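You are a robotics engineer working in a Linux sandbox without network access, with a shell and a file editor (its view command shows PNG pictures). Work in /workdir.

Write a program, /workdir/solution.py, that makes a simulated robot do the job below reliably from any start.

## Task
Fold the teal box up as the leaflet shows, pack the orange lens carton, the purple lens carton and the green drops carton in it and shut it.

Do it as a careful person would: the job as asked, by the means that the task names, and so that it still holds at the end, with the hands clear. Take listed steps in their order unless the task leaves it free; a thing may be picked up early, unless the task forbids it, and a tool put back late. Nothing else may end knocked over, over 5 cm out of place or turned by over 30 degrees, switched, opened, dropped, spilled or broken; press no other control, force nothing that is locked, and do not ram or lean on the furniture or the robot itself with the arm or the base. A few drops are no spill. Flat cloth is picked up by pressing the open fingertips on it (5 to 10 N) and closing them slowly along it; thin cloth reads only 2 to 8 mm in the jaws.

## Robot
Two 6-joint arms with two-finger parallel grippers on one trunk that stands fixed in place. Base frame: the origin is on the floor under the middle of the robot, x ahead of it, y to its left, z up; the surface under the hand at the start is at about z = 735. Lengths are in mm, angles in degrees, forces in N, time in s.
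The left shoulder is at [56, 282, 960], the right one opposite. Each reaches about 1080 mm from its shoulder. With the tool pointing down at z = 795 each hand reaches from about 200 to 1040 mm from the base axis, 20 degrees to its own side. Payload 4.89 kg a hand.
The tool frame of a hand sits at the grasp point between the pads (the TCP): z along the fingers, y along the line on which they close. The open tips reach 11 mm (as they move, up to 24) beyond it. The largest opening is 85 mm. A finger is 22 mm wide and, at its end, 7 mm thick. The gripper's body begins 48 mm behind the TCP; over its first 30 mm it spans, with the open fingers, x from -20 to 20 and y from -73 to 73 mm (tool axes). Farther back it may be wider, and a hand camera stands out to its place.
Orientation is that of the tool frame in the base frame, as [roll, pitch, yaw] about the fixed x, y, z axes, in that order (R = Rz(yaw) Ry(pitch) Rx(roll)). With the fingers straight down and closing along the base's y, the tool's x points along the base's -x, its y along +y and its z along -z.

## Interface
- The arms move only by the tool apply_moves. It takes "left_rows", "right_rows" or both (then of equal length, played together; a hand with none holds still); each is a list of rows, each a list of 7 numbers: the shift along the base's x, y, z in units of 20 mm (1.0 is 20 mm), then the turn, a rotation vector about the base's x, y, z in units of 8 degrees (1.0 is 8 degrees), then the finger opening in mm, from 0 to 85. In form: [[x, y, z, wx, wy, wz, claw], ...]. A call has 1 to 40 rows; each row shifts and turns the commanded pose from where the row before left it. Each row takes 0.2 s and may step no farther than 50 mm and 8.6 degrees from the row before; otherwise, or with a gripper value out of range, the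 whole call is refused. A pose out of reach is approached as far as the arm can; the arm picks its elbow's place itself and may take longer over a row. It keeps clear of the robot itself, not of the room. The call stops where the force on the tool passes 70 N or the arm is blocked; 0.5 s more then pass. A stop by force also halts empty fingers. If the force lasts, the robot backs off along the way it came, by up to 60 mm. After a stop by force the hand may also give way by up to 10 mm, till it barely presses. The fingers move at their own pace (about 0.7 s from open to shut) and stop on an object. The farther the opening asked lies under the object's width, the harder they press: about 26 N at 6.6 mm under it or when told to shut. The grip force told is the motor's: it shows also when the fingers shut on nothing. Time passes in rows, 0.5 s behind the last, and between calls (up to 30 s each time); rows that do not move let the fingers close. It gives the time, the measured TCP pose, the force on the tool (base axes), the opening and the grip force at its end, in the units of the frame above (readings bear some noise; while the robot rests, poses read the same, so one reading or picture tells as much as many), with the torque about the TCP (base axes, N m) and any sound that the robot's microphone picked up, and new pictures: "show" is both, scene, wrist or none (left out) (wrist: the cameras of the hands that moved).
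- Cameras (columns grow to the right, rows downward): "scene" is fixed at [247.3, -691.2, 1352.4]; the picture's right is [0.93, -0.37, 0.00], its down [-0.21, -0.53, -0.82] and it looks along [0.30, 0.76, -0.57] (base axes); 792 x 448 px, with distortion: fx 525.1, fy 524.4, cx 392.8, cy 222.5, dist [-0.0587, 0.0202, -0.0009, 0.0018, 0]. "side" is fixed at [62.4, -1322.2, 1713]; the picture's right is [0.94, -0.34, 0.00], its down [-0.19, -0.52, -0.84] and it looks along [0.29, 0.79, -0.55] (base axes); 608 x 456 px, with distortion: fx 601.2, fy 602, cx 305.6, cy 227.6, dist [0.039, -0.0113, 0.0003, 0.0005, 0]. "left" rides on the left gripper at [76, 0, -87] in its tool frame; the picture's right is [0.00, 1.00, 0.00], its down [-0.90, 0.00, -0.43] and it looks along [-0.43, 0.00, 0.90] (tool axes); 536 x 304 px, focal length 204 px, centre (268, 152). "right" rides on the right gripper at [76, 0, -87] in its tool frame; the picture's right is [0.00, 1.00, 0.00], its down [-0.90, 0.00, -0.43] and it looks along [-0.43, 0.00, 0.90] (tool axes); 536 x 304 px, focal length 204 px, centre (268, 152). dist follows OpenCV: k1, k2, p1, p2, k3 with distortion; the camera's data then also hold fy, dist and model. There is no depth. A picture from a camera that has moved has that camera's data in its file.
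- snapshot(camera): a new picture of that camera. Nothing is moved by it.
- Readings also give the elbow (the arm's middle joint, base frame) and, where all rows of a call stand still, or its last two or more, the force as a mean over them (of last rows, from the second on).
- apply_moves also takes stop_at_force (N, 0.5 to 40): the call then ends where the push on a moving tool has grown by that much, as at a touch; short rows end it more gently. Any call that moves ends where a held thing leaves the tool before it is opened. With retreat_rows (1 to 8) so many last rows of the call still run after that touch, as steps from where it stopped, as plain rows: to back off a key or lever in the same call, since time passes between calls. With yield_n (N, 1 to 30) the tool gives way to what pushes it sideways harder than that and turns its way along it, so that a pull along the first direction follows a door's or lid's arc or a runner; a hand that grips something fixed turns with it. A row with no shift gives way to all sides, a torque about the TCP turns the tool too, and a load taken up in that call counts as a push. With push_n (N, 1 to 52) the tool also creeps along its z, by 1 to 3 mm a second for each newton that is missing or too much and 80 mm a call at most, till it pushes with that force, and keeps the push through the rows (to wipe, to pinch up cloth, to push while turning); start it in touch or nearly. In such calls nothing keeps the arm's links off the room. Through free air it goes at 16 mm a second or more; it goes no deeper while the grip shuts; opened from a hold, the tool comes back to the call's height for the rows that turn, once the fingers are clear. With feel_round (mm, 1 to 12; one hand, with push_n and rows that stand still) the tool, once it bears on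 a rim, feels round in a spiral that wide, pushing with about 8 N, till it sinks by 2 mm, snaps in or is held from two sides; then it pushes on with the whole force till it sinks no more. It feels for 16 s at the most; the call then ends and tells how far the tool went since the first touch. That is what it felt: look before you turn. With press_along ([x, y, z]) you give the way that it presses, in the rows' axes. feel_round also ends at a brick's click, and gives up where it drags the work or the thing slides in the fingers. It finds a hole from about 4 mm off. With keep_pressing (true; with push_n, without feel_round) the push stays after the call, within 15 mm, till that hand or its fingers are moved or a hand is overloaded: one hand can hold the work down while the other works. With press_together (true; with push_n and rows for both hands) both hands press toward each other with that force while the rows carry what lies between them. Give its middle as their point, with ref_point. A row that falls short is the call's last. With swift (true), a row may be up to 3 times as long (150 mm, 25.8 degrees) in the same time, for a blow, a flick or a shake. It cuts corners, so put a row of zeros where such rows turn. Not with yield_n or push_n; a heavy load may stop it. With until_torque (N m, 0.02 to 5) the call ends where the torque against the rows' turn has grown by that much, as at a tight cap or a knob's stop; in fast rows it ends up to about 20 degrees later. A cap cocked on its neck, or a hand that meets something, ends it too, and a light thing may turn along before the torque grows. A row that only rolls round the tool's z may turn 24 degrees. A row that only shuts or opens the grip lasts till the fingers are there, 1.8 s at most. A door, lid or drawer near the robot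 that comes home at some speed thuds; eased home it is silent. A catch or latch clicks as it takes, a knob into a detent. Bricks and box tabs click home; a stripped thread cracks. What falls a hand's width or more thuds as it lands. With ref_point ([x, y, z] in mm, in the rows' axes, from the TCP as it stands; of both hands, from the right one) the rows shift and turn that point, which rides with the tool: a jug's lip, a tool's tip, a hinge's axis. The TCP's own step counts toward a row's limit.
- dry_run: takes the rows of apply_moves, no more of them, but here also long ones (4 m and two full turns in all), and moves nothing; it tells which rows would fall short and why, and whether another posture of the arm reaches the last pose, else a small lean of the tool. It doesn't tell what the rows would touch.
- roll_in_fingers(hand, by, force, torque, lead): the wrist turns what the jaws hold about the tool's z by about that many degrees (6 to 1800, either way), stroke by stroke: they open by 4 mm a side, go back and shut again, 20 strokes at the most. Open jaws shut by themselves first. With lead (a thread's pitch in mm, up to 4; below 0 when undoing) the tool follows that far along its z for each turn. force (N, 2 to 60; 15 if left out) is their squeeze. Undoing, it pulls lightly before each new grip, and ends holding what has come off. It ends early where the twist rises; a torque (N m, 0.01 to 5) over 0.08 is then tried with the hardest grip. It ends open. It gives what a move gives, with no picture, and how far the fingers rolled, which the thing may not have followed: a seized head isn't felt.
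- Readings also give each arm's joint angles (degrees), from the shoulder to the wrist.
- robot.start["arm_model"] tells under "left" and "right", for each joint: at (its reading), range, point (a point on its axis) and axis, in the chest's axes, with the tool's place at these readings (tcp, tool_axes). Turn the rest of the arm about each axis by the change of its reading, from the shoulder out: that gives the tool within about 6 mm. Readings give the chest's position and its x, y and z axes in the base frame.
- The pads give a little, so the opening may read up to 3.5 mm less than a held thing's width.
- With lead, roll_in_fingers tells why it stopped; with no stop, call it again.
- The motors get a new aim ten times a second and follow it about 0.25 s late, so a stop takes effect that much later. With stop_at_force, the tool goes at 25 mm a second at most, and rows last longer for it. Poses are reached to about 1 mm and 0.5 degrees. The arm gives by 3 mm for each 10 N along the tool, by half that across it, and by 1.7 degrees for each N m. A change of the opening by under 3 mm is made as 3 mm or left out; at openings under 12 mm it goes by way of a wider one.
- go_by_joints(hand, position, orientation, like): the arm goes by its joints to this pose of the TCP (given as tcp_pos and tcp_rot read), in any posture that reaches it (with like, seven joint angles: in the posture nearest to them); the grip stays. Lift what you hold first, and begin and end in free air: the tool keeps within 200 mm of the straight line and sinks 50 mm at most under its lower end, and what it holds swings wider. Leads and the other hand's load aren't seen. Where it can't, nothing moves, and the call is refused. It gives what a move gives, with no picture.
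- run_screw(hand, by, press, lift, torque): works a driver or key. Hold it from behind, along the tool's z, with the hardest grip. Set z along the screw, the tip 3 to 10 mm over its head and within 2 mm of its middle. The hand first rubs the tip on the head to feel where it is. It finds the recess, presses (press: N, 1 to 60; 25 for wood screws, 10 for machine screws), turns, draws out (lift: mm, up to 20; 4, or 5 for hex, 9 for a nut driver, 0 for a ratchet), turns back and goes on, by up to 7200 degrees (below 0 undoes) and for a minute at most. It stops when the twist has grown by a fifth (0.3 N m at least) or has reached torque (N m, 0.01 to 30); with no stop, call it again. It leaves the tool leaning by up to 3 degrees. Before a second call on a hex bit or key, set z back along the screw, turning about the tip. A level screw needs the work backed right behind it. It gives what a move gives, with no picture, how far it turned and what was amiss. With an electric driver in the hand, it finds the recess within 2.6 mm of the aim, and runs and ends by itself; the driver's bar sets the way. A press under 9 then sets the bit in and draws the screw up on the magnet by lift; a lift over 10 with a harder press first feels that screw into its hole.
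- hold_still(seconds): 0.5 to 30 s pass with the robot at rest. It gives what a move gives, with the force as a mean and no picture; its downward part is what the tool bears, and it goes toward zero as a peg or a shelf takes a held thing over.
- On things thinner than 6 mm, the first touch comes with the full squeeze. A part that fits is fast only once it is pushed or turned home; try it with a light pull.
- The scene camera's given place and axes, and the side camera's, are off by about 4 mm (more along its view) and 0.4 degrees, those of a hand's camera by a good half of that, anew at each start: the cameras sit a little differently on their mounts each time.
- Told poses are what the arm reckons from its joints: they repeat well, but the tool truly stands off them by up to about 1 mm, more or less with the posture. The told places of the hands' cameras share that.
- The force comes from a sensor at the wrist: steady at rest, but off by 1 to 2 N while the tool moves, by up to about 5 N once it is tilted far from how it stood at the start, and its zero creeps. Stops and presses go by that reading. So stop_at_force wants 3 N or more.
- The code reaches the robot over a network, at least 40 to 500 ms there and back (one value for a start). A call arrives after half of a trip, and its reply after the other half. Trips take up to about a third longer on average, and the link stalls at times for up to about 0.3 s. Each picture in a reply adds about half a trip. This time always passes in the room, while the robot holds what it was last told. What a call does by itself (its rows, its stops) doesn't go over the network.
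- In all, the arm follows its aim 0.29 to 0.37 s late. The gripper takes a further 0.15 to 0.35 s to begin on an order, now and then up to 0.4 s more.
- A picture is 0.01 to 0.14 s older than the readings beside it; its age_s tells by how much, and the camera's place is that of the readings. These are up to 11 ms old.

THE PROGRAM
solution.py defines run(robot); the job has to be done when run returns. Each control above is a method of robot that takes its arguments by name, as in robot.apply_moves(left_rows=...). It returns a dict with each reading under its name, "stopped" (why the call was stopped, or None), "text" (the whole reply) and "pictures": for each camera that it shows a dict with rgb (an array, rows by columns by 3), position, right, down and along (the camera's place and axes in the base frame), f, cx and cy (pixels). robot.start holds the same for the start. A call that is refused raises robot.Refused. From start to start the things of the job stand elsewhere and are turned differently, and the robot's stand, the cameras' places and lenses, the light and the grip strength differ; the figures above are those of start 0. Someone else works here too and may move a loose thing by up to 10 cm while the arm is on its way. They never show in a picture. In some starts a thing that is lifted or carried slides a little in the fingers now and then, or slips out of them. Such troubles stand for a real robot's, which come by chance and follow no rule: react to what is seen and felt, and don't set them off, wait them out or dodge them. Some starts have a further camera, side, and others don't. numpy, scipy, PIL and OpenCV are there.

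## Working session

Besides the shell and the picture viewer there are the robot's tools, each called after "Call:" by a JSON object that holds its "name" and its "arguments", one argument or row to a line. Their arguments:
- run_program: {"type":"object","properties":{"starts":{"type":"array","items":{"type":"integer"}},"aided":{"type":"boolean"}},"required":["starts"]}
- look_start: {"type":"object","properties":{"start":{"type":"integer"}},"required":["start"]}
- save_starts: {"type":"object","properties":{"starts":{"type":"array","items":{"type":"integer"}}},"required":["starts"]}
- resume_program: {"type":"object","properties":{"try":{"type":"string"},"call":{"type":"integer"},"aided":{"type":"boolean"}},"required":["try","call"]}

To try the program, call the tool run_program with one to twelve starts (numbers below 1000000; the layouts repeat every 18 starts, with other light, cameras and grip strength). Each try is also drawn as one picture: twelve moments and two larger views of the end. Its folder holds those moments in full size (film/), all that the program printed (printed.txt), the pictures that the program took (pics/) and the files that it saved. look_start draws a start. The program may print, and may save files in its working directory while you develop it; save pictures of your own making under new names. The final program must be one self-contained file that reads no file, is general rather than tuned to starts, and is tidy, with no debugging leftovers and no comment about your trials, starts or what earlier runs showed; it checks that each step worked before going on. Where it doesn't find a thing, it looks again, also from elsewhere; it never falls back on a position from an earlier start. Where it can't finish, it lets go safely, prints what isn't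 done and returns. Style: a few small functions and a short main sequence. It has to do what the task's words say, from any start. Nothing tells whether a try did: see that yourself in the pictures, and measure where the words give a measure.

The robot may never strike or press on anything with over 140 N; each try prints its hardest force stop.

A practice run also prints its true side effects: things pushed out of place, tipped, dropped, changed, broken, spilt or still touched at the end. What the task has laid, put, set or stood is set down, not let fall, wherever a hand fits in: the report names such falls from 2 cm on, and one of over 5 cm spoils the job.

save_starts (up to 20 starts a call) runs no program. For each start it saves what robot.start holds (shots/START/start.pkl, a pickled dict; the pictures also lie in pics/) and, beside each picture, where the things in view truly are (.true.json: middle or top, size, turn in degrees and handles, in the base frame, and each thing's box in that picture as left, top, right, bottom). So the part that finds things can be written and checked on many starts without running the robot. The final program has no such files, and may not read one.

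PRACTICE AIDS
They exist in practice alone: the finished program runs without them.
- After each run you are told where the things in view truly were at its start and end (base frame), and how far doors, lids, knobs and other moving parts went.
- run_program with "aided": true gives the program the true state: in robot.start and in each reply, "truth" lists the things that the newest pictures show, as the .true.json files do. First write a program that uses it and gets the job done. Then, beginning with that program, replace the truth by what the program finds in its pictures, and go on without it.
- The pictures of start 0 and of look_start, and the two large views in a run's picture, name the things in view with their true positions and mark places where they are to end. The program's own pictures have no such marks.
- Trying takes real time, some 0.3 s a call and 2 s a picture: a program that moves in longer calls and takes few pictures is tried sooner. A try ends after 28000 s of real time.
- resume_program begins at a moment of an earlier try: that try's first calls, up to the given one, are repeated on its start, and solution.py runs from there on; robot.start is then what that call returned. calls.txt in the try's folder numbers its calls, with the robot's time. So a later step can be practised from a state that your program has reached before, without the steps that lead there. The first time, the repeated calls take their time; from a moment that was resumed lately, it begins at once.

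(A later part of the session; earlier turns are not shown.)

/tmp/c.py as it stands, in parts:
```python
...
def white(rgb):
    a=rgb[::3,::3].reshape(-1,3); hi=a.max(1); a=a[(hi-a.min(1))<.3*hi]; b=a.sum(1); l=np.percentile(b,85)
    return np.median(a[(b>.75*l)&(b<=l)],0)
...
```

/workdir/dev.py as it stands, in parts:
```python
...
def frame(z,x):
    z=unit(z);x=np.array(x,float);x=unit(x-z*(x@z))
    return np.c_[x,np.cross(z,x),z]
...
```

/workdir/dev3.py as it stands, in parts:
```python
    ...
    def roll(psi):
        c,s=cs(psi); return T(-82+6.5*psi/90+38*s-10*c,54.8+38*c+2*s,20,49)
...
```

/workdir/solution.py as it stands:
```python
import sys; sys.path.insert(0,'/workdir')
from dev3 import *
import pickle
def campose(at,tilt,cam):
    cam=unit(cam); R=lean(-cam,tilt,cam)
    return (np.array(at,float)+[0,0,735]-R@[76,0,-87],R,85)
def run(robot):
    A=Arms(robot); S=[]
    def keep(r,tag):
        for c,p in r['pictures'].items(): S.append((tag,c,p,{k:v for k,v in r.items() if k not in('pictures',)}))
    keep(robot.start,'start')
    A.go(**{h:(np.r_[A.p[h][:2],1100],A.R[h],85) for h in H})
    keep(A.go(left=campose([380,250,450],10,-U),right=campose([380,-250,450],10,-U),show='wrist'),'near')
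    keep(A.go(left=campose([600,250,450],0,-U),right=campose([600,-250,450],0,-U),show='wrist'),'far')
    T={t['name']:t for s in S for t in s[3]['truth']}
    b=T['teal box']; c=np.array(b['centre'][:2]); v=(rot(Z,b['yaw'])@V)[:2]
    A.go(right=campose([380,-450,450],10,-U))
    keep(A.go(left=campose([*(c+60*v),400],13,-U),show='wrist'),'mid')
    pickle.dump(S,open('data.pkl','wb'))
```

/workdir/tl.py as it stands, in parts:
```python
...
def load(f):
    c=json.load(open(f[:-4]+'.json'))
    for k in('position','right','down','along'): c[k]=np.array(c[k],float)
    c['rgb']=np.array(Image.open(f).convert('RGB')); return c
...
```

```bash
mkdir -p /workdir/src && cd /workdir && cat > src/a_model.py <<'EOF'
"""Fold the teal mailer box, pack the three cartons in it and shut it.

Box frame: the origin lies on the table under the middle of the box's floor, v points to the lid
and u across, away from the robot. The "front" hand works on the side of the front wall, the
"back" hand on the side of the lid. Folded card springs back, so each panel is folded well past
its place and held there, while the other hand pins the box to the table.
"""
from collections import namedtuple

import cv2
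import numpy as np
from scipy.optimize import least_squares
from scipy.spatial.transform import Rotation

TABLE = 735.0
U, V, Z = np.eye(3)
ARM_BASE = {"left": np.array([60.0, 420.0]), "right": np.array([60.0, -420.0])}
CAMERA = np.array([76.0, 0.0, -87.0])    # a hand's camera in its tool frame
HALF = 1.3                               # half the card's thickness
WALL = 53.5                              # a wall's height from hinge to hinge
TEAL = 175                               # hues are in degrees
Carton = namedtuple("Carton", "name hue size slot along")
CARTONS = [Carton("green drops carton", 130, (84, 36, 18), (0, 49), U),
           Carton("orange lens carton", 24, (92, 44, 19), (-29, -18), V),
           Carton("purple lens carton", 268, (92, 44, 19), (29, -18), V)]


class Failed(Exception):
    """A step that could not be done."""


# ---------------------------------------------------------------- geometry

def cos(degrees):
    return np.cos(np.radians(degrees))


def sin(degrees):
    return np.sin(np.radians(degrees))


def at(u, v, z=0.0):
    return np.array([u, v, z], float)


def turn(axis, degrees):
    return Rotation.from_rotvec(np.asarray(axis, float) * np.radians(degrees)).as_matrix()


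def wrap(degrees, period=360):
    return (degrees + period / 2) % period - period / 2


def placed(points, pose):
    """Points of a thing in the base frame; its pose is x, y and turn."""
    return points @ turn(Z, pose[2]).T + [pose[0], pose[1], TABLE]


def make_panels():
    """The blank as it lies flat. Each panel: parent, a point of its hinge, way out, outline."""
    def strip(*corners):
        return list(corners) + [(-u, v) for u, v in corners[::-1]]

    panels = {"floor": (None, (0, 0), U, strip((76.5, -82), (76.5, 81))),
              "front": ("floor", (0, -82), -V, strip((77, -82), (77, -135.5))),
              "top": ("front", (0, -135.5), -V, strip((77, -135.5), (77, -142))),
              "inner": ("top", (0, -142), -V, strip((73.5, -142), (70.5, -192.3), (59, -192.3), (59, -195.3),
                                                    (25, -195.3), (25, -192.3))),
              "back": ("floor", (0, 81), V, strip((77, 81), (77, 134.5))),
              "lid": ("back", (0, 134.5), V, strip((72.3, 134.5), (72.3, 288))),
              "flap": ("lid", (0, 288), V, strip((67, 288), (55, 332)))}
    side = [(76.5, -79.3), (129, -79.3), (129, 79.3), (76.5, 79.3)]
    ear = [(79.5, 79.3), (127, 79.3), (127, 118), (117.5, 138), (79.5, 138)]
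    wing = [(72.3, 141), (84, 146), (104, 166), (116.5, 190), (116.5, 263), (72.3, 280)]
    for s in (1, -1):
        panels["side", s] = ("floor", (76.5 * s, 0), s * U, [(s * u, v) for u, v in side])
        panels["wing", s] = ("lid", (72.3 * s, 0), s * U, [(s * u, v) for u, v in wing])
        for e in (1, -1):
            panels["ear", s, e] = (("side", s), (0, 79.3 * e), e * V, [(s * u, e * v) for u, v in ear])
    return {name: (parent, at(*hinge, HALF), out, np.array([at(*p, HALF) for p in outline]))
            for name, (parent, hinge, out, outline) in panels.items()}


PANELS = make_panels()


def folded(angles):
    """Each panel's turn and shift from flat, for these hinge angles."""
    moves = {None: (np.eye(3), np.zeros(3))}
    for name, (parent, hinge, out, _) in PANELS.items():
        fold = turn(np.cross(out, Z), angles.get(name, 0))
        rotation, shift = moves[parent]
        moves[name] = (rotation @ fold, rotation @ (hinge - fold @ hinge) + shift)
    return moves


def outlines(angles, pose):
    """Each panel's corners in the base frame."""
    moves = folded(angles)
    return {name: placed(PANELS[name][3] @ moves[name][0].T + moves[name][1], pose) for name in PANELS}


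def rim(corners, spacing):
    """Points along a closed outline, clear of its corners, with the outline's direction at each."""
    points, directions = [], []
    for a, b in zip(corners, np.roll(corners, -1, 0)):
        length = np.linalg.norm(b - a)
        for t in np.arange(4, length - 3, spacing):
            points.append(a + (b - a) * t / length)
            directions.append((b - a) / length)
    return np.array(points), np.array(directions)


EOF
cat > src/b_vision.py <<'EOF'
# ---------------------------------------------------------------- seeing

class View:
    """A hand camera's picture, balanced so that the table is white."""

    def __init__(self, picture, mount):
        rgb = picture["rgb"].astype(np.float32)
        pixels = rgb[::3, ::3].reshape(-1, 3)
        pixels = pixels[np.ptp(pixels, axis=1) < 0.3 * pixels.max(1)]
        light, level = pixels.sum(1), np.percentile(pixels.sum(1), 85)
        self.rgb = rgb / np.median(pixels[(light > 0.75 * level) & (light <= level)], 0)
        smooth = cv2.GaussianBlur(self.rgb, (0, 0), 0.7)
        self.hue, self.strength, self.light = cv2.split(cv2.cvtColor(smooth, cv2.COLOR_RGB2HSV))
        self.teal = self.coloured(TEAL, 0.33)
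        self.dark = (self.light < 0.4) & ~self.teal
        self.evidence = np.where(self.teal, 1, np.where(self.dark, 0, -1)).astype(np.float32)
        self.place = np.array(picture["position"], float)
        self.axes = np.array([picture["right"], picture["down"], picture["along"]], float)
        self.f, self.centre = picture["f"], np.array([picture["cx"], picture["cy"]]) - 0.5
        self.mount = mount    # how the camera truly sits: a shift in mm and a turn in mrad

    def coloured(self, hue, strength):
        return (abs(wrap(self.hue - hue)) < 20) & (self.strength > strength) & (self.strength * self.light > 0.07)

    def project(self, points, mount=None):
        mount = self.mount if mount is None else mount
        local = (points - self.place) @ self.axes.T
        local = local + mount[:3] + np.cross(mount[3:] / 1000, local)
        return self.f * local[..., :2] / np.maximum(local[..., 2:], 10) + self.centre

    def ground(self, pixels, z):
        rays = np.c_[(pixels - self.centre) / self.f, np.ones(len(pixels))] @ self.axes
        return self.place + rays * (z - self.place[2]) / np.minimum(rays[:, 2:], -0.05)

    def cover(self, polygons):
        mask = np.zeros(self.teal.shape, np.uint8)
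        for corners in polygons:
            cv2.fillPoly(mask, [np.rint(16 * self.project(corners)).astype(np.int32)], 1, shift=4)
        return mask


def sample(image, pixels, outside=0.0):
    pixels = pixels.astype(np.float32)
    return cv2.remap(image.astype(np.float32), pixels[..., 0], pixels[..., 1], cv2.INTER_LINEAR,
                     borderMode=cv2.BORDER_CONSTANT, borderValue=outside)


def silhouette(view, angles, pose, skip):
    """Points of the box's expected outline in a view: panel, flat place, pixel, outward normal."""
    moves, mask = folded(angles), view.cover(outlines(angles, pose).values())
    eye = turn(Z, -pose[2]) @ (view.place - [pose[0], pose[1], TABLE])
    for name in PANELS:
        if name in skip:
            continue
        rotation, shift = moves[name]
        flat, along = rim(PANELS[name][3], 5)
        flat[:, 2] += HALF * np.sign((rotation.T @ (eye - shift))[2] - HALF)
        pixels, ahead = (view.project(placed(p @ rotation.T + shift, pose)) for p in (flat, flat + along))
        normals = (ahead - pixels)[:, ::-1] * [1, -1]
        normals /= np.linalg.norm(normals, axis=1, keepdims=True) + 1e-9
        for way in (normals, -normals):
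            probes = pixels[:, None] + way[:, None] * np.array([3, 5.5, -2.5, -5])[:, None]
            covered = sample(mask, probes, 0.5)
            keep = (covered[:, :2].max(1) < 0.1) & (covered[:, 2:].min(1) > 0.9)
            if keep.any():
                yield name, flat[keep], pixels[keep], way[keep]


def find_edges(view, pixels, normals, reach):
    """How far along each normal teal turns into table (nan where it doesn't), and which are unhidden."""
    steps = np.arange(-reach - 4, reach + 4.1, 0.5)
    probes = pixels[:, None] + normals[:, None] * steps[:, None]
    teal = sample(np.maximum(view.rgb[..., 1] - view.rgb[..., 0], 0), probes)
    dark = sample(view.dark, probes, 1.0)
    offsets = np.full(len(pixels), np.nan)
    for i, line in enumerate(teal):
        k = 8 + np.argmax(np.convolve(line, [-1] * 8 + [0] + [1] * 8, "valid"))
        inner, outer = line[k - 8:k - 4].mean(), line[k + 5:k + 9].mean()
        if inner > 0.08 and outer < 0.35 * inner and dark[i, k + 4:k + 9].max() < 0.5:
            offsets[i] = steps[k - 4] - 0.25 + 0.5 * np.clip((line[k - 4:k + 5] - outer) / (inner - outer), 0, 1).sum()
    return offsets, dark[:, abs(steps) <= 4].max(1) < 0.5


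def fit_box(views, angles, pose, free=(), skip=(), calibrate=False):
    """Fit the pose, the free hinges and perhaps the camera's mount to the teal outline.

    Returns the pose, the angles, the mount and the share of the outline that is where it should be."""
    start = np.r_[pose, [angles[name] for name in free], views[0].mount, 0.0]
    spread = np.r_[100, 100, 50, [30] * len(free), np.repeat([0.8, 1.5], 3) * (1 if calibrate else 1e-4), 0.5]

    def unpack(x):
        return x[:3], {**angles, **dict(zip(free, x[3:-7]))}, x[-7:-1]

    def misses(x, matches):
        now, bent, mount = unpack(x)
        moves = folded(bent)
        return np.concatenate([[0.0]] + [
            ((view.project(placed(flat @ moves[name][0].T + moves[name][1], now), mount) - seen) * way).sum(1) + x[-1]
            for view, name, flat, seen, way in matches])

    x = start
    for reach in (12, 7, 3, 3):
        matches, expected = [], 0
        for view in views:
            for name, flat, pixels, way in silhouette(view, unpack(x)[1], x[:3], skip):
                offsets, unhidden = find_edges(view, pixels, way, reach)
                ok = np.isfinite(offsets)
                matches.append((view, name, flat[ok], (pixels + way * offsets[:, None])[ok], way[ok]))
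                expected += (unhidden | ok).sum()
        x = start + spread * least_squares(
            lambda d: np.r_[misses(start + spread * d, matches), 0.5 * d], (x - start) / spread,
            loss="cauchy", f_scale=reach / 5, x_scale="jac", max_nfev=12).x
    return (*unpack(x), (abs(misses(x, matches)) < 1.2).sum() / max(expected, 40))


def search_box(views, angles, skip=()):
    """The box's pose and the quality of its fit, wherever it lies in these views."""
    shape = outlines(angles, (0, 0, 0)).values()
    points = np.concatenate([c.mean(0) + (c - c.mean(0)) * share for c in shape for share in (0.4, 0.9)])
    maps = [cv2.GaussianBlur(view.evidence, (0, 0), 3) for view in views]
    places = np.mgrid[200:1000:14, -500:600:14, 0:1].reshape(3, -1).T.astype(float)
    places = places[sum(sample(m, v.project(places + TABLE * Z)[None])[0] for v, m in zip(views, maps)) > 0]
    if not len(places):
        return None, 0.0
    guesses = []
    for yaw in range(-180, 180, 5):
        trial = places[:, None] + points @ turn(Z, yaw).T
        score = sum(sample(m, v.project(trial)).sum(1) for v, m in zip(views, maps))
        guesses.append((score.max(), (*places[score.argmax(), :2], yaw)))
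    fits = [fit_box(views, angles, guess, skip=skip) for _, guess in sorted(guesses)[-3:]]
    pose, _, _, quality = max(fits, key=lambda fit: fit[3])
    return pose, quality


def rough_angle(view, angles, pose, name, trials):
    """The angle of one hinge at which the box best covers the teal in a view."""
    return max(trials, key=lambda a: (view.cover(outlines({**angles, name: a}, pose).values()) * view.evidence).sum())


def find_carton(view, carton, bottom=0.0):
    """A carton's pose from its outline in a view, and the misfit in mm; None if it isn't in full view."""
    firm = view.coloured(carton.hue, 0.25).astype(np.uint8)
    count, labels, stats, _ = cv2.connectedComponentsWithStats(cv2.dilate(firm, np.ones((7, 7), np.uint8)))
    best = None
    for label in 1 + np.argsort(-stats[1:, cv2.CC_STAT_AREA])[:3]:
        left, top, width, height, area = stats[label]
        if area < 150 or min(left, top) == 0 or left + width == firm.shape[1] or top + height == firm.shape[0]:
            continue
        pixels = np.argwhere((labels == label) & (firm > 0))[:, ::-1].astype(np.float32)
        hull = cv2.convexHull(pixels)[:, 0]
        ways = np.array([(cos(a), sin(a)) for a in range(0, 360, 10)]).T
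        corners = np.array([(x, y, z) for x in (-.5, .5) for y in (-.5, .5) for z in (0, 1)]) * carton.size + bottom * Z
        flat = view.ground(hull, TABLE + bottom + carton.size[2])
        middle, (a, b), yaw = cv2.minAreaRect(flat[:, :2].astype(np.float32))
        scale = np.linalg.norm(flat.mean(0) - view.place) / view.f
        fit = least_squares(lambda x: (view.project(placed(corners, x)) @ ways).max(0) - (hull @ ways).max(0) - 0.5,
                            [*middle, yaw + 90 * (a < b)], loss="soft_l1")
        misfit = scale * np.sqrt(np.mean(fit.fun ** 2))
        if best is None or misfit < best[1]:
            best = fit.x, misfit
    return best


EOF
cat > /tmp/t1.py <<'EOF'
import pickle,time
exec(open('src/a_model.py').read()+open('src/b_vision.py').read())
np.set_printoptions(suppress=True,precision=1,linewidth=200)
for s in (0,1,3,4,5,7,11,12,17):
    S=pickle.load(open(f'runs/033_start{s}/data.pkl','rb'))
    T={t['name']:t for x in S for t in x[3]['truth']}
    vs=[View(p,np.zeros(6)) for tag,c,p,r in S if tag in('near','far')]
    t=time.time();pose,q=search_box(vs,{});t=time.time()-t
    tr=np.r_[T['teal box']['centre'][:2],T['teal box']['yaw']]
    mid=View(S[-1][2],np.zeros(6)); f=fit_box([mid],{},pose)
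    L=[View(p,np.zeros(6)) for tag,c,p,r in S if c=='left']; g=fit_box(L,{},pose,calibrate=True)
    print(s,pose-tr,round(q,2),round(t,1),'mid',f[0]-tr,round(f[3],2),'cal',g[0]-tr,g[2],round(g[3],2))
    if s==12:
        k=3;im=cv2.resize(S[-1][2]['rgb'],None,fx=k,fy=k,interpolation=cv2.INTER_CUBIC)
        for c in outlines({},f[0]).values(): cv2.polylines(im,[np.rint(16*((mid.project(c+HALF*Z)+.5)*k-.5)).astype(np.int32)],True,(255,0,0),1,cv2.LINE_AA,4)
        cv2.imwrite('v/a.png',im[60:560,380:1280,::-1])
    out=''
    for c in CARTONS:
        tr=np.r_[T[c.name]['centre'][:2],T[c.name]['yaw']]
        r=[x for x in (find_carton(v,c) for v in vs) if x]
        b=min(r,key=lambda x:x[1]); out+=f' {c.name[0]} {wrap(b[0]-tr,180)} {b[1]:.1f} of {[round(float(x[1])) for x in r]}'
    print('   ',out)
EOF
python3 /tmp/t1.py
```

```text
0 [-0.8 -1.9  0.2] 0.97 9.3 mid [-0.  -3.3  0.3] 0.99 cal [-2.2 -1.4  0.5] [-0.   2.2 -1.9 -1.4 -4.1  1.2] 0.99
     g [ 2.1 -6.4 -2.4] 3.3 of [19, 3, 13, 4] o [-0.2 -6.4  0.4] 0.9 of [3, 1] p [ 0.5 -7.7  1.5] 5.3 of [12, 5]
1 [-1.6  3.  -0.2] 0.83 8.9 mid [-2.5  2.7 -0.3] 0.99 cal [ 1.   2.  -0.3] [ 0.  -3.6  1.6  0.8  1.3 -1. ] 0.99
     g [-2.7 -5.4  6.1] 8.1 of [8, 10] o [ 2.3 -2.1 -0.9] 1.3 of [3, 7, 1, 5] p [ 5.3  7.3 16.4] 10.1 of [30, 10]
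3 [-3.8 -1.1  0.4] 0.89 7.9 mid [-4.4 -1.8  0.2] 0.99 cal [-1.3 -3.   0.4] [ 0.  -0.5 -2.8  3.4  2.4  3.8] 0.99
     g [ 9.7 -0.3  2.9] 8.1 of [8] o [-0.9  0.9  0.7] 1.8 of [2] p [-0.   2.2 -0.1] 4.2 of [4, 11]
4 [2.6 2.  0.1] 0.77 6.6 mid [2.1 1.6 0.2] 1.0 cal [ 1.6 -0.1  0.5] [ 0.   0.4  0.8 -1.   2.1  6.4] 1.0
     g [-3.6  5.5  3.4] 3.8 of [4, 11] o [-3.6  2.8 -2.5] 1.8 of [2, 3] p [ 0.9  0.9 -0.1] 5.4 of [11, 5]
5 [-1.7  1.7  0.3] 0.81 8.3 mid [-1.9  1.4  0.3] 1.0 cal [-1.2 -2.3  0.4] [-0.   0.9  0.4  3.2  6.5  4.4] 0.99
     g [-2.7  3.  -1.6] 3.0 of [29, 3] o [ 2.6 -0.3 -0.1] 1.2 of [1] p [-2.7  3.7  0.5] 3.3 of [10, 3]
7 [-0.7  0.2  0.7] 0.97 7.1 mid [-0.9 -0.1  0.7] 0.99 cal [-2.  -1.2  0.4] [-0.   0.5 -1.2 -2.   3.6 -5.6] 0.99
     g [ 3.4 -3.6  1.2] 5.2 of [9, 5] o [ 1.2  1.3 -0.5] 1.2 of [1, 2] p [1.1 2.  1.8] 3.6 of [4, 12]
11 [-3.4  2.2 -0.3] 0.69 7.8 mid [-4.1  1.4 -0.3] 0.99 cal [ 0.1 -1.4 -0.4] [-0.  -0.6 -3.4  5.8  5.3 -0.3] 0.98
     g [-3.3 -0.9 -1.2] 3.2 of [10, 3] o [-0.8  0.6  0.1] 1.1 of [1, 1] p [-3.5 -1.2  1.9] 3.8 of [8, 8, 26, 4]
12 [-1.6  2.2  0.1] 0.8 9.7 mid [0.4 1.2 0.3] 1.0 cal [-4.9  1.5  0.2] [ 0.   4.6  3.2 -0.1  0.9 -2.1] 0.98
     g [0.2 1.9 1.5] 4.5 of [8, 5, 10] o [-10.    3.5   0.4] 7.1 of [7] p [ 0.1  1.8 -0.9] 3.1 of [11, 3]
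17 [ 0.3  0.2 -0.2] 0.84 11.7 mid [-0.7  1.2 -0.1] 1.0 cal [-0.3 -0.6 -0.1] [-0.   0.6 -2.   0.3  3.1  2.1] 0.99
     g [-0.5 -1.  -3.1] 2.9 of [21, 3, 6, 3] o [ 1.3 -3.2  0.3] 1.1 of [1, 2, 1, 2] p [ 0.9 -3.6 -0.3] 2.7 of [3, 47, 3, 3]
```

View /workdir/v/a.png

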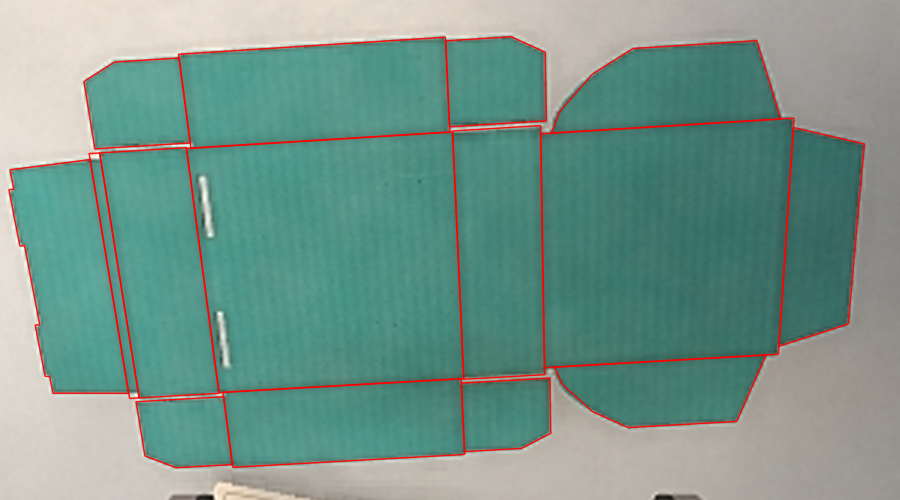

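```bash
cd /workdir && for r in 024 025 026; do grep -E "side\(" runs/${r}_start2/solution.py | tr '\n' ' '; echo; grep -E " over |LOOK" runs/${r}_start2/log.txt | head -6 | cut -c1-150; done; grep -E " over |LOOK" runs/029_start2/log.txt | cut -c1-150 | head -6; grep -E "raise|roll|down|pinch|FW" runs/026_start2/log.txt | tail -18 | cut -c1-170 | sed 's/l \[.*| r/r/'
```

```text
    side(A,1,8,153)     side(A,-1,8,158) 
10 over l [-29.8  -0.2   5.3] F[-4.  -1.3 39. ] g0.0 e2.0 | r [ 41.  -13.7  24.7] F[11.  -0.3 14. ] g16.0 e9.9 
15 LOOK  ([469.0, 70.0, 736.0], 1.0, 0) BW=0 FW=0 IW=-0 LBE=0 LFE=0 LS=0 LID=-0 RBE=-13 RFE=-13 RS=87 WT=0
23 over l [31.1 -0.5  5.2] F[-3.3 -1.4 39.6] g0.0 e2.3 | r [-32.8 -14.9  13.2] F[-1.4  1.   0.6] g13.9 e0.8 
28 LOOK  ([470.0, 70.0, 736.0], 1.0, 0) BW=0 FW=0 IW=-0 LBE=0 LFE=0 LS=0 LID=-0 RBE=-13 RFE=-13 RS=87 WT=0
    side(A,1,8,156)     side(A,-1,8,160) 
10 over l [-29.3  -0.1   5.3] F[-3.8 -0.6 38.8] g0.0 e2.1 | r [ 40.1 -13.5  24.2] F[10.8 -1.4 17.7] g16.0 e11.0 
16 LOOK  ([469.0, 70.0, 736.0], 1.0, 0) BW=0 FW=0 IW=-0 LBE=0 LFE=0 LS=0 LID=-0 RBE=-25 RFE=-25 RS=87 WT=0
25 over l [31.6 -0.1  5.3] F[-0.4 -1.9 39.2] g0.0 e2.5 | r [-36.6 -14.8  22. ] F[-17.4  -0.9  25.3] g16.8 e10.2 
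31 LOOK  ([472.0, 70.0, 736.0], 1.0, 0) BW=0 FW=0 IW=-0 LBE=-36 LFE=-36 LS=84 LID=-0 RBE=-25 RFE=-25 RS=87 WT=0
32 LOOK  ([472.0, 70.0, 736.0], 1.0, 0) BW=0 FW=0 IW=-0 LBE=-36 LFE=-36 LS=84 LID=-0 RBE=-25 RFE=-25 RS=87 WT=0
64 LOOK  ([473.0, 71.0, 736.0], 1.0, 0) BW=0 FW=4 IW=-2 LBE=-36 LFE=-36 LS=82 LID=-0 RBE=-25 RFE=85 RS=90 WT=2
    side(A,1,8,144)     side(A,-1,8,147) 
10 over l [-29.2  -0.1   5.2] F[-4.1 -0.9 38.2] g0.0 e2.1 | r [ 42.5 -14.   26.6] F[ 8.4 -0.7  9.3] g15.6 e6.2 
12 LOOK  ([469.0, 69.0, 736.0], 1.0, 0) BW=0 FW=0 IW=0 LBE=0 LFE=0 LS=0 LID=-0 RBE=-15 RFE=-15 RS=142 WT=0
17 LOOK  ([469.0, 70.0, 736.0], 1.0, 0) BW=0 FW=0 IW=-0 LBE=0 LFE=0 LS=0 LID=-0 RBE=-1 RFE=-1 RS=84 WT=0
26 over l [32.6 -0.3  5. ] F[-0.8  0.2 40.2] g0.0 e3.3 | r [-40.1 -14.9  24.6] F[-13.8   0.1  17. ] g17.2 e5.3 
28 LOOK  ([471.0, 70.0, 736.0], 1.0, 0) BW=0 FW=0 IW=-0 LBE=-23 LFE=-24 LS=145 LID=-0 RBE=-1 RFE=-1 RS=84 WT=0
33 LOOK  ([471.0, 70.0, 736.0], 1.0, 0) BW=0 FW=0 IW=-0 LBE=-10 LFE=-10 LS=84 LID=-0 RBE=-1 RFE=-1 RS=84 WT=0
17 LOOK  ([474.0, 73.0, 737.0], 2.0, 0) FW=90 IW=88 LBE=89 LFE=90 LS=89 LID=0 LF=0 RBE=89 RFE=90 RS=90 WT=91
31 over l [ 35.1 230.1  10.7] F[ 1.1 -1.2  2.6] g13.6 e0.0 | r [-29.3 214.9   4.8] F[-7.5 -1.1 39.6] g0.0 e2.6 STOP stopped in row 19 (left hand): the
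32 over again l [ 34.8 230.1  10.2] F[3.  0.8 6.6] g13.9 e3.2 | r [-29.3 214.9   4.8] F[-7.3 -0.7 38.8] g0.0 e2.6 
34 LOOK  ([474.0, 74.0, 737.0], 2.0, 0) BW=-0 FW=90 IW=88 LBE=89 LFE=90 LLW=0 LS=89 LID=0 LF=0 RS=90 WT=91
47 over l [-33.6 228.8   9. ] F[-4.8 -1.6 17.2] g18.0 e4.4 | r [ 32.5 215.2   4.8] F[-2.2  1.  39.5] g0.0 e3.4 
49 LOOK  ([476.0, 74.0, 737.0], 2.0, 0) BW=-0 IW=88 LBE=89 LLW=172 LS=89 LID=0 LF=0 RBE=88 RFE=90 RS=90 WT=91
70 raise r [   0.1 -114.8   84.4] F[-0.8 -0.1  0.2] g49.6 e0.4 
     ([473.0, 71.0, 736.0], 1.0, 0) FW=82 IW=5 LBE=-10 LFE=89 LS=86 RBE=-1 RFE=88 RS=83 WT=12
71 roll r [  0.5 -78.6  73.3] F[-0.6 -1.   3.5] g50.3 e0.9 
     ([473.0, 71.0, 736.0], 1.0, 0) FW=91 IW=13 LBE=-10 LFE=93 LS=86 RBE=-1 RFE=93 RS=83 WT=34
72 roll r [ -0.1 -60.   50. ] F[-1.  -0.3  4.7] g51.2 e1.3 
     ([473.0, 71.0, 736.0], 1.0, 0) FW=91 IW=15 LBE=-10 LFE=97 LS=86 RBE=-1 RFE=98 RS=86 WT=72
73 down r [ -0.1 -61.2  34.7] F[-0.1  0.6  5. ] g43.5 e1.9 
     ([473.0, 71.0, 736.0], 1.0, 0) FW=91 IW=30 LBE=-10 LFE=94 LS=89 RBE=-1 RFE=94 RS=89 WT=90
74 down r [ -0.4 -69.8  25. ] F[0.8 3.5 0.5] g28.4 e0.0 STOP stopped in row 6 (right hand): the held thing left the tool;
75 down again r [  0.1 -69.7  23.5] F[-0.3  1.7  3.2] g28.4 e0.9 
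     ([473.0, 71.0, 736.0], 1.0, 0) FW=89 IW=53 LBE=-10 LFE=90 LS=90 RBE=-1 RFE=90 RS=90 WT=96
76 down r [  0.1 -73.6  20.3] F[-1.6 11.8  7.7] g19.2 e4.6 
     ([474.0, 71.0, 736.0], 1.0, 0) FW=89 IW=77 LBE=-10 LFE=90 LS=90 RBE=-1 RFE=90 RS=90 WT=87
77 pinch r [  0.3 -74.8  20.4] F[-4.6 10.7 14.7] g17.2 e6.5 
     ([474.0, 71.0, 736.0], 1.0, 0) FW=89 IW=87 LBE=-10 LFE=90 LS=90 RBE=-1 RFE=90 RS=90 WT=80
78 LOOK  ([474.0, 71.0, 736.0], 1.0, 0) BW=0 FW=89 IW=87 LBE=-10 LFE=90 LS=90 LID=-0 RBE=-1 RFE=90 RS=90 WT=80
80 LOOK  ([474.0, 71.0, 736.0], 1.0, 0) BW=0 FW=51 IW=52 LBE=-10 LFE=88 LS=86 LID=-1 RBE=-1 RFE=85 RS=84 WT=54
81 LOOK  ([474.0, 71.0, 736.0], 1.0, 0) BW=0 FW=51 IW=52 LBE=-10 LFE=88 LS=86 LID=-1 RBE=-1 RFE=85 RS=84 WT=54
```

```bash
cd /workdir; ls; cat src/a_model.py; cat src/b_vision.py
```

```text
__pycache__
dev.py
dev2.py
dev3.py
last.sh
mont.py
pics
runs
shots
solution.py
src
start0
tl.py
v
"""Fold the teal mailer box, pack the three cartons in it and shut it.

Box frame: the origin lies on the table under the middle of the box's floor, v points to the lid
and u across, away from the robot. The "front" hand works on the side of the front wall, the
"back" hand on the side of the lid. Folded card springs back, so each panel is folded well past
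its place and held there, while the other hand pins the box to the table.
"""
from collections import namedtuple

import cv2
import numpy as np
from scipy.optimize import least_squares
from scipy.spatial.transform import Rotation

TABLE = 735.0
U, V, Z = np.eye(3)
ARM_BASE = {"left": np.array([60.0, 420.0]), "right": np.array([60.0, -420.0])}
CAMERA = np.array([76.0, 0.0, -87.0])    # a hand's camera in its tool frame
HALF = 1.3                               # half the card's thickness
WALL = 53.5                              # a wall's height from hinge to hinge
TEAL = 175                               # hues are in degrees
Carton = namedtuple("Carton", "name hue size slot along")
CARTONS = [Carton("green drops carton", 130, (84, 36, 18), (0, 49), U),
           Carton("orange lens carton", 24, (92, 44, 19), (-29, -18), V),
           Carton("purple lens carton", 268, (92, 44, 19), (29, -18), V)]


class Failed(Exception):
    """A step that could not be done."""


# ---------------------------------------------------------------- geometry

def cos(degrees):
    return np.cos(np.radians(degrees))


def sin(degrees):
    return np.sin(np.radians(degrees))


def at(u, v, z=0.0):
    return np.array([u, v, z], float)


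def turn(axis, degrees):
    return Rotation.from_rotvec(np.asarray(axis, float) * np.radians(degrees)).as_matrix()


def wrap(degrees, period=360):
    return (degrees + period / 2) % period - period / 2


def placed(points, pose):
    """Points of a thing in the base frame; its pose is x, y and turn."""
    return points @ turn(Z, pose[2]).T + [pose[0], pose[1], TABLE]


def make_panels():
    """The blank as it lies flat. Each panel: parent, a point of its hinge, way out, outline."""
    def strip(*corners):
        return list(corners) + [(-u, v) for u, v in corners[::-1]]

    panels = {"floor": (None, (0, 0), U, strip((76.5, -82), (76.5, 81))),
              "front": ("floor", (0, -82), -V, strip((77, -82), (77, -135.5))),
              "top": ("front", (0, -135.5), -V, strip((77, -135.5), (77, -142))),
              "inner": ("top", (0, -142), -V, strip((73.5, -142), (70.5, -192.3), (59, -192.3), (59, -195.3),
                                                    (25, -195.3), (25, -192.3))),
              "back": ("floor", (0, 81), V, strip((77, 81), (77, 134.5))),
              "lid": ("back", (0, 134.5), V, strip((72.3, 134.5), (72.3, 288))),
              "flap": ("lid", (0, 288), V, strip((67, 288), (55, 332)))}
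    side = [(76.5, -79.3), (129, -79.3), (129, 79.3), (76.5, 79.3)]
    ear = [(79.5, 79.3), (127, 79.3), (127, 118), (117.5, 138), (79.5, 138)]
    wing = [(72.3, 141), (84, 146), (104, 166), (116.5, 190), (116.5, 263), (72.3, 280)]
    for s in (1, -1):
        panels["side", s] = ("floor", (76.5 * s, 0), s * U, [(s * u, v) for u, v in side])
        panels["wing", s] = ("lid", (72.3 * s, 0), s * U, [(s * u, v) for u, v in wing])
        for e in (1, -1):
            panels["ear", s, e] = (("side", s), (0, 79.3 * e), e * V, [(s * u, e * v) for u, v in ear])
    return {name: (parent, at(*hinge, HALF), out, np.array([at(*p, HALF) for p in outline]))
            for name, (parent, hinge, out, outline) in panels.items()}


PANELS = make_panels()


def folded(angles):
    """Each panel's turn and shift from flat, for these hinge angles."""
    moves = {None: (np.eye(3), np.zeros(3))}
    for name, (parent, hinge, out, _) in PANELS.items():
        fold = turn(np.cross(out, Z), angles.get(name, 0))
        rotation, shift = moves[parent]
        moves[name] = (rotation @ fold, rotation @ (hinge - fold @ hinge) + shift)
    return moves


def outlines(angles, pose):
    """Each panel's corners in the base frame."""
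    moves = folded(angles)
    return {name: placed(PANELS[name][3] @ moves[name][0].T + moves[name][1], pose) for name in PANELS}


def rim(corners, spacing):
    """Points along a closed outline, clear of its corners, with the outline's direction at each."""
    points, directions = [], []
    for a, b in zip(corners, np.roll(corners, -1, 0)):
        length = np.linalg.norm(b - a)
        for t in np.arange(4, length - 3, spacing):
            points.append(a + (b - a) * t / length)
            directions.append((b - a) / length)
    return np.array(points), np.array(directions)


# ---------------------------------------------------------------- seeing

class View:
    """A hand camera's picture, balanced so that the table is white."""

    def __init__(self, picture, mount):
        rgb = picture["rgb"].astype(np.float32)
        pixels = rgb[::3, ::3].reshape(-1, 3)
        pixels = pixels[np.ptp(pixels, axis=1) < 0.3 * pixels.max(1)]
        light, level = pixels.sum(1), np.percentile(pixels.sum(1), 85)
        self.rgb = rgb / np.median(pixels[(light > 0.75 * level) & (light <= level)], 0)
        smooth = cv2.GaussianBlur(self.rgb, (0, 0), 0.7)
        self.hue, self.strength, self.light = cv2.split(cv2.cvtColor(smooth, cv2.COLOR_RGB2HSV))
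        self.teal = self.coloured(TEAL, 0.33)
        self.dark = (self.light < 0.4) & ~self.teal
        self.evidence = np.where(self.teal, 1, np.where(self.dark, 0, -1)).astype(np.float32)
        self.place = np.array(picture["position"], float)
        self.axes = np.array([picture["right"], picture["down"], picture["along"]], float)
        self.f, self.centre = picture["f"], np.array([picture["cx"], picture["cy"]]) - 0.5
        self.mount = mount    # how the camera truly sits: a shift in mm and a turn in mrad

    def coloured(self, hue, strength):
        return (abs(wrap(self.hue - hue)) < 20) & (self.strength > strength) & (self.strength * self.light > 0.07)

    def project(self, points, mount=None):
        mount = self.mount if mount is None else mount
        local = (points - self.place) @ self.axes.T
        local = local + mount[:3] + np.cross(mount[3:] / 1000, local)
        return self.f * local[..., :2] / np.maximum(local[..., 2:], 10) + self.centre

    def ground(self, pixels, z):
        rays = np.c_[(pixels - self.centre) / self.f, np.ones(len(pixels))] @ self.axes
        return self.place + rays * (z - self.place[2]) / np.minimum(rays[:, 2:], -0.05)

    def cover(self, polygons):
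        mask = np.zeros(self.teal.shape, np.uint8)
        for corners in polygons:
            cv2.fillPoly(mask, [np.rint(16 * self.project(corners)).astype(np.int32)], 1, shift=4)
        return mask


def sample(image, pixels, outside=0.0):
    pixels = pixels.astype(np.float32)
    return cv2.remap(image.astype(np.float32), pixels[..., 0], pixels[..., 1], cv2.INTER_LINEAR,
                     borderMode=cv2.BORDER_CONSTANT, borderValue=outside)


def silhouette(view, angles, pose, skip):
    """Points of the box's expected outline in a view: panel, flat place, pixel, outward normal."""
    moves, mask = folded(angles), view.cover(outlines(angles, pose).values())
    eye = turn(Z, -pose[2]) @ (view.place - [pose[0], pose[1], TABLE])
    for name in PANELS:
        if name in skip:
            continue
        rotation, shift = moves[name]
        flat, along = rim(PANELS[name][3], 5)
        flat[:, 2] += HALF * np.sign((rotation.T @ (eye - shift))[2] - HALF)
        pixels, ahead = (view.project(placed(p @ rotation.T + shift, pose)) for p in (flat, flat + along))
        normals = (ahead - pixels)[:, ::-1] * [1, -1]
        normals /= np.linalg.norm(normals, axis=1, keepdims=True) + 1e-9
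        for way in (normals, -normals):
            probes = pixels[:, None] + way[:, None] * np.array([3, 5.5, -2.5, -5])[:, None]
            covered = sample(mask, probes, 0.5)
            keep = (covered[:, :2].max(1) < 0.1) & (covered[:, 2:].min(1) > 0.9)
            if keep.any():
                yield name, flat[keep], pixels[keep], way[keep]


def find_edges(view, pixels, normals, reach):
    """How far along each normal teal turns into table (nan where it doesn't), and which are unhidden."""
    steps = np.arange(-reach - 4, reach + 4.1, 0.5)
    probes = pixels[:, None] + normals[:, None] * steps[:, None]
    teal = sample(np.maximum(view.rgb[..., 1] - view.rgb[..., 0], 0), probes)
    dark = sample(view.dark, probes, 1.0)
    offsets = np.full(len(pixels), np.nan)
    for i, line in enumerate(teal):
        k = 8 + np.argmax(np.convolve(line, [-1] * 8 + [0] + [1] * 8, "valid"))
        inner, outer = line[k - 8:k - 4].mean(), line[k + 5:k + 9].mean()
        if inner > 0.08 and outer < 0.35 * inner and dark[i, k + 4:k + 9].max() < 0.5:
            offsets[i] = steps[k - 4] - 0.25 + 0.5 * np.clip((line[k - 4:k + 5] - outer) / (inner - outer), 0, 1).sum()
    return offsets, dark[:, abs(steps) <= 4].max(1) < 0.5


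def fit_box(views, angles, pose, free=(), skip=(), calibrate=False):
    """Fit the pose, the free hinges and perhaps the camera's mount to the teal outline.

    Returns the pose, the angles, the mount and the share of the outline that is where it should be."""
    start = np.r_[pose, [angles[name] for name in free], views[0].mount, 0.0]
    spread = np.r_[100, 100, 50, [30] * len(free), np.repeat([0.8, 1.5], 3) * (1 if calibrate else 1e-4), 0.5]

    def unpack(x):
        return x[:3], {**angles, **dict(zip(free, x[3:-7]))}, x[-7:-1]

    def misses(x, matches):
        now, bent, mount = unpack(x)
        moves = folded(bent)
        return np.concatenate([[0.0]] + [
            ((view.project(placed(flat @ moves[name][0].T + moves[name][1], now), mount) - seen) * way).sum(1) + x[-1]
            for view, name, flat, seen, way in matches])

    x = start
    for reach in (12, 7, 3, 3):
        matches, expected = [], 0
        for view in views:
            for name, flat, pixels, way in silhouette(view, unpack(x)[1], x[:3], skip):
                offsets, unhidden = find_edges(view, pixels, way, reach)
                ok = np.isfinite(offsets)
                matches.append((view, name, flat[ok], (pixels + way * offsets[:, None])[ok], way[ok]))
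                expected += (unhidden | ok).sum()
        x = start + spread * least_squares(
            lambda d: np.r_[misses(start + spread * d, matches), 0.5 * d], (x - start) / spread,
            loss="cauchy", f_scale=reach / 5, x_scale="jac", max_nfev=12).x
    return (*unpack(x), (abs(misses(x, matches)) < 1.2).sum() / max(expected, 40))


def search_box(views, angles, skip=()):
    """The box's pose and the quality of its fit, wherever it lies in these views."""
    shape = outlines(angles, (0, 0, 0)).values()
    points = np.concatenate([c.mean(0) + (c - c.mean(0)) * share for c in shape for share in (0.4, 0.9)])
    maps = [cv2.GaussianBlur(view.evidence, (0, 0), 3) for view in views]
    places = np.mgrid[200:1000:14, -500:600:14, 0:1].reshape(3, -1).T.astype(float)
    places = places[sum(sample(m, v.project(places + TABLE * Z)[None])[0] for v, m in zip(views, maps)) > 0]
    if not len(places):
        return None, 0.0
    guesses = []
    for yaw in range(-180, 180, 5):
        trial = places[:, None] + points @ turn(Z, yaw).T
        score = sum(sample(m, v.project(trial)).sum(1) for v, m in zip(views, maps))
        guesses.append((score.max(), (*places[score.argmax(), :2], yaw)))
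    fits = [fit_box(views, angles, guess, skip=skip) for _, guess in sorted(guesses)[-3:]]
    pose, _, _, quality = max(fits, key=lambda fit: fit[3])
    return pose, quality


def rough_angle(view, angles, pose, name, trials):
    """The angle of one hinge at which the box best covers the teal in a view."""
    return max(trials, key=lambda a: (view.cover(outlines({**angles, name: a}, pose).values()) * view.evidence).sum())


def find_carton(view, carton, bottom=0.0):
    """A carton's pose from its outline in a view, and the misfit in mm; None if it isn't in full view."""
    firm = view.coloured(carton.hue, 0.25).astype(np.uint8)
    count, labels, stats, _ = cv2.connectedComponentsWithStats(cv2.dilate(firm, np.ones((7, 7), np.uint8)))
    best = None
    for label in 1 + np.argsort(-stats[1:, cv2.CC_STAT_AREA])[:3]:
        left, top, width, height, area = stats[label]
        if area < 150 or min(left, top) == 0 or left + width == firm.shape[1] or top + height == firm.shape[0]:
            continue
        pixels = np.argwhere((labels == label) & (firm > 0))[:, ::-1].astype(np.float32)
        hull = cv2.convexHull(pixels)[:, 0]
        ways = np.array([(cos(a), sin(a)) for a in range(0, 360, 10)]).T
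        corners = np.array([(x, y, z) for x in (-.5, .5) for y in (-.5, .5) for z in (0, 1)]) * carton.size + bottom * Z
        flat = view.ground(hull, TABLE + bottom + carton.size[2])
        middle, (a, b), yaw = cv2.minAreaRect(flat[:, :2].astype(np.float32))
        scale = np.linalg.norm(flat.mean(0) - view.place) / view.f
        fit = least_squares(lambda x: (view.project(placed(corners, x)) @ ways).max(0) - (hull @ ways).max(0) - 0.5,
                            [*middle, yaw + 90 * (a < b)], loss="soft_l1")
        misfit = scale * np.sqrt(np.mean(fit.fun ** 2))
        if best is None or misfit < best[1]:
            best = fit.x, misfit
    return best
```

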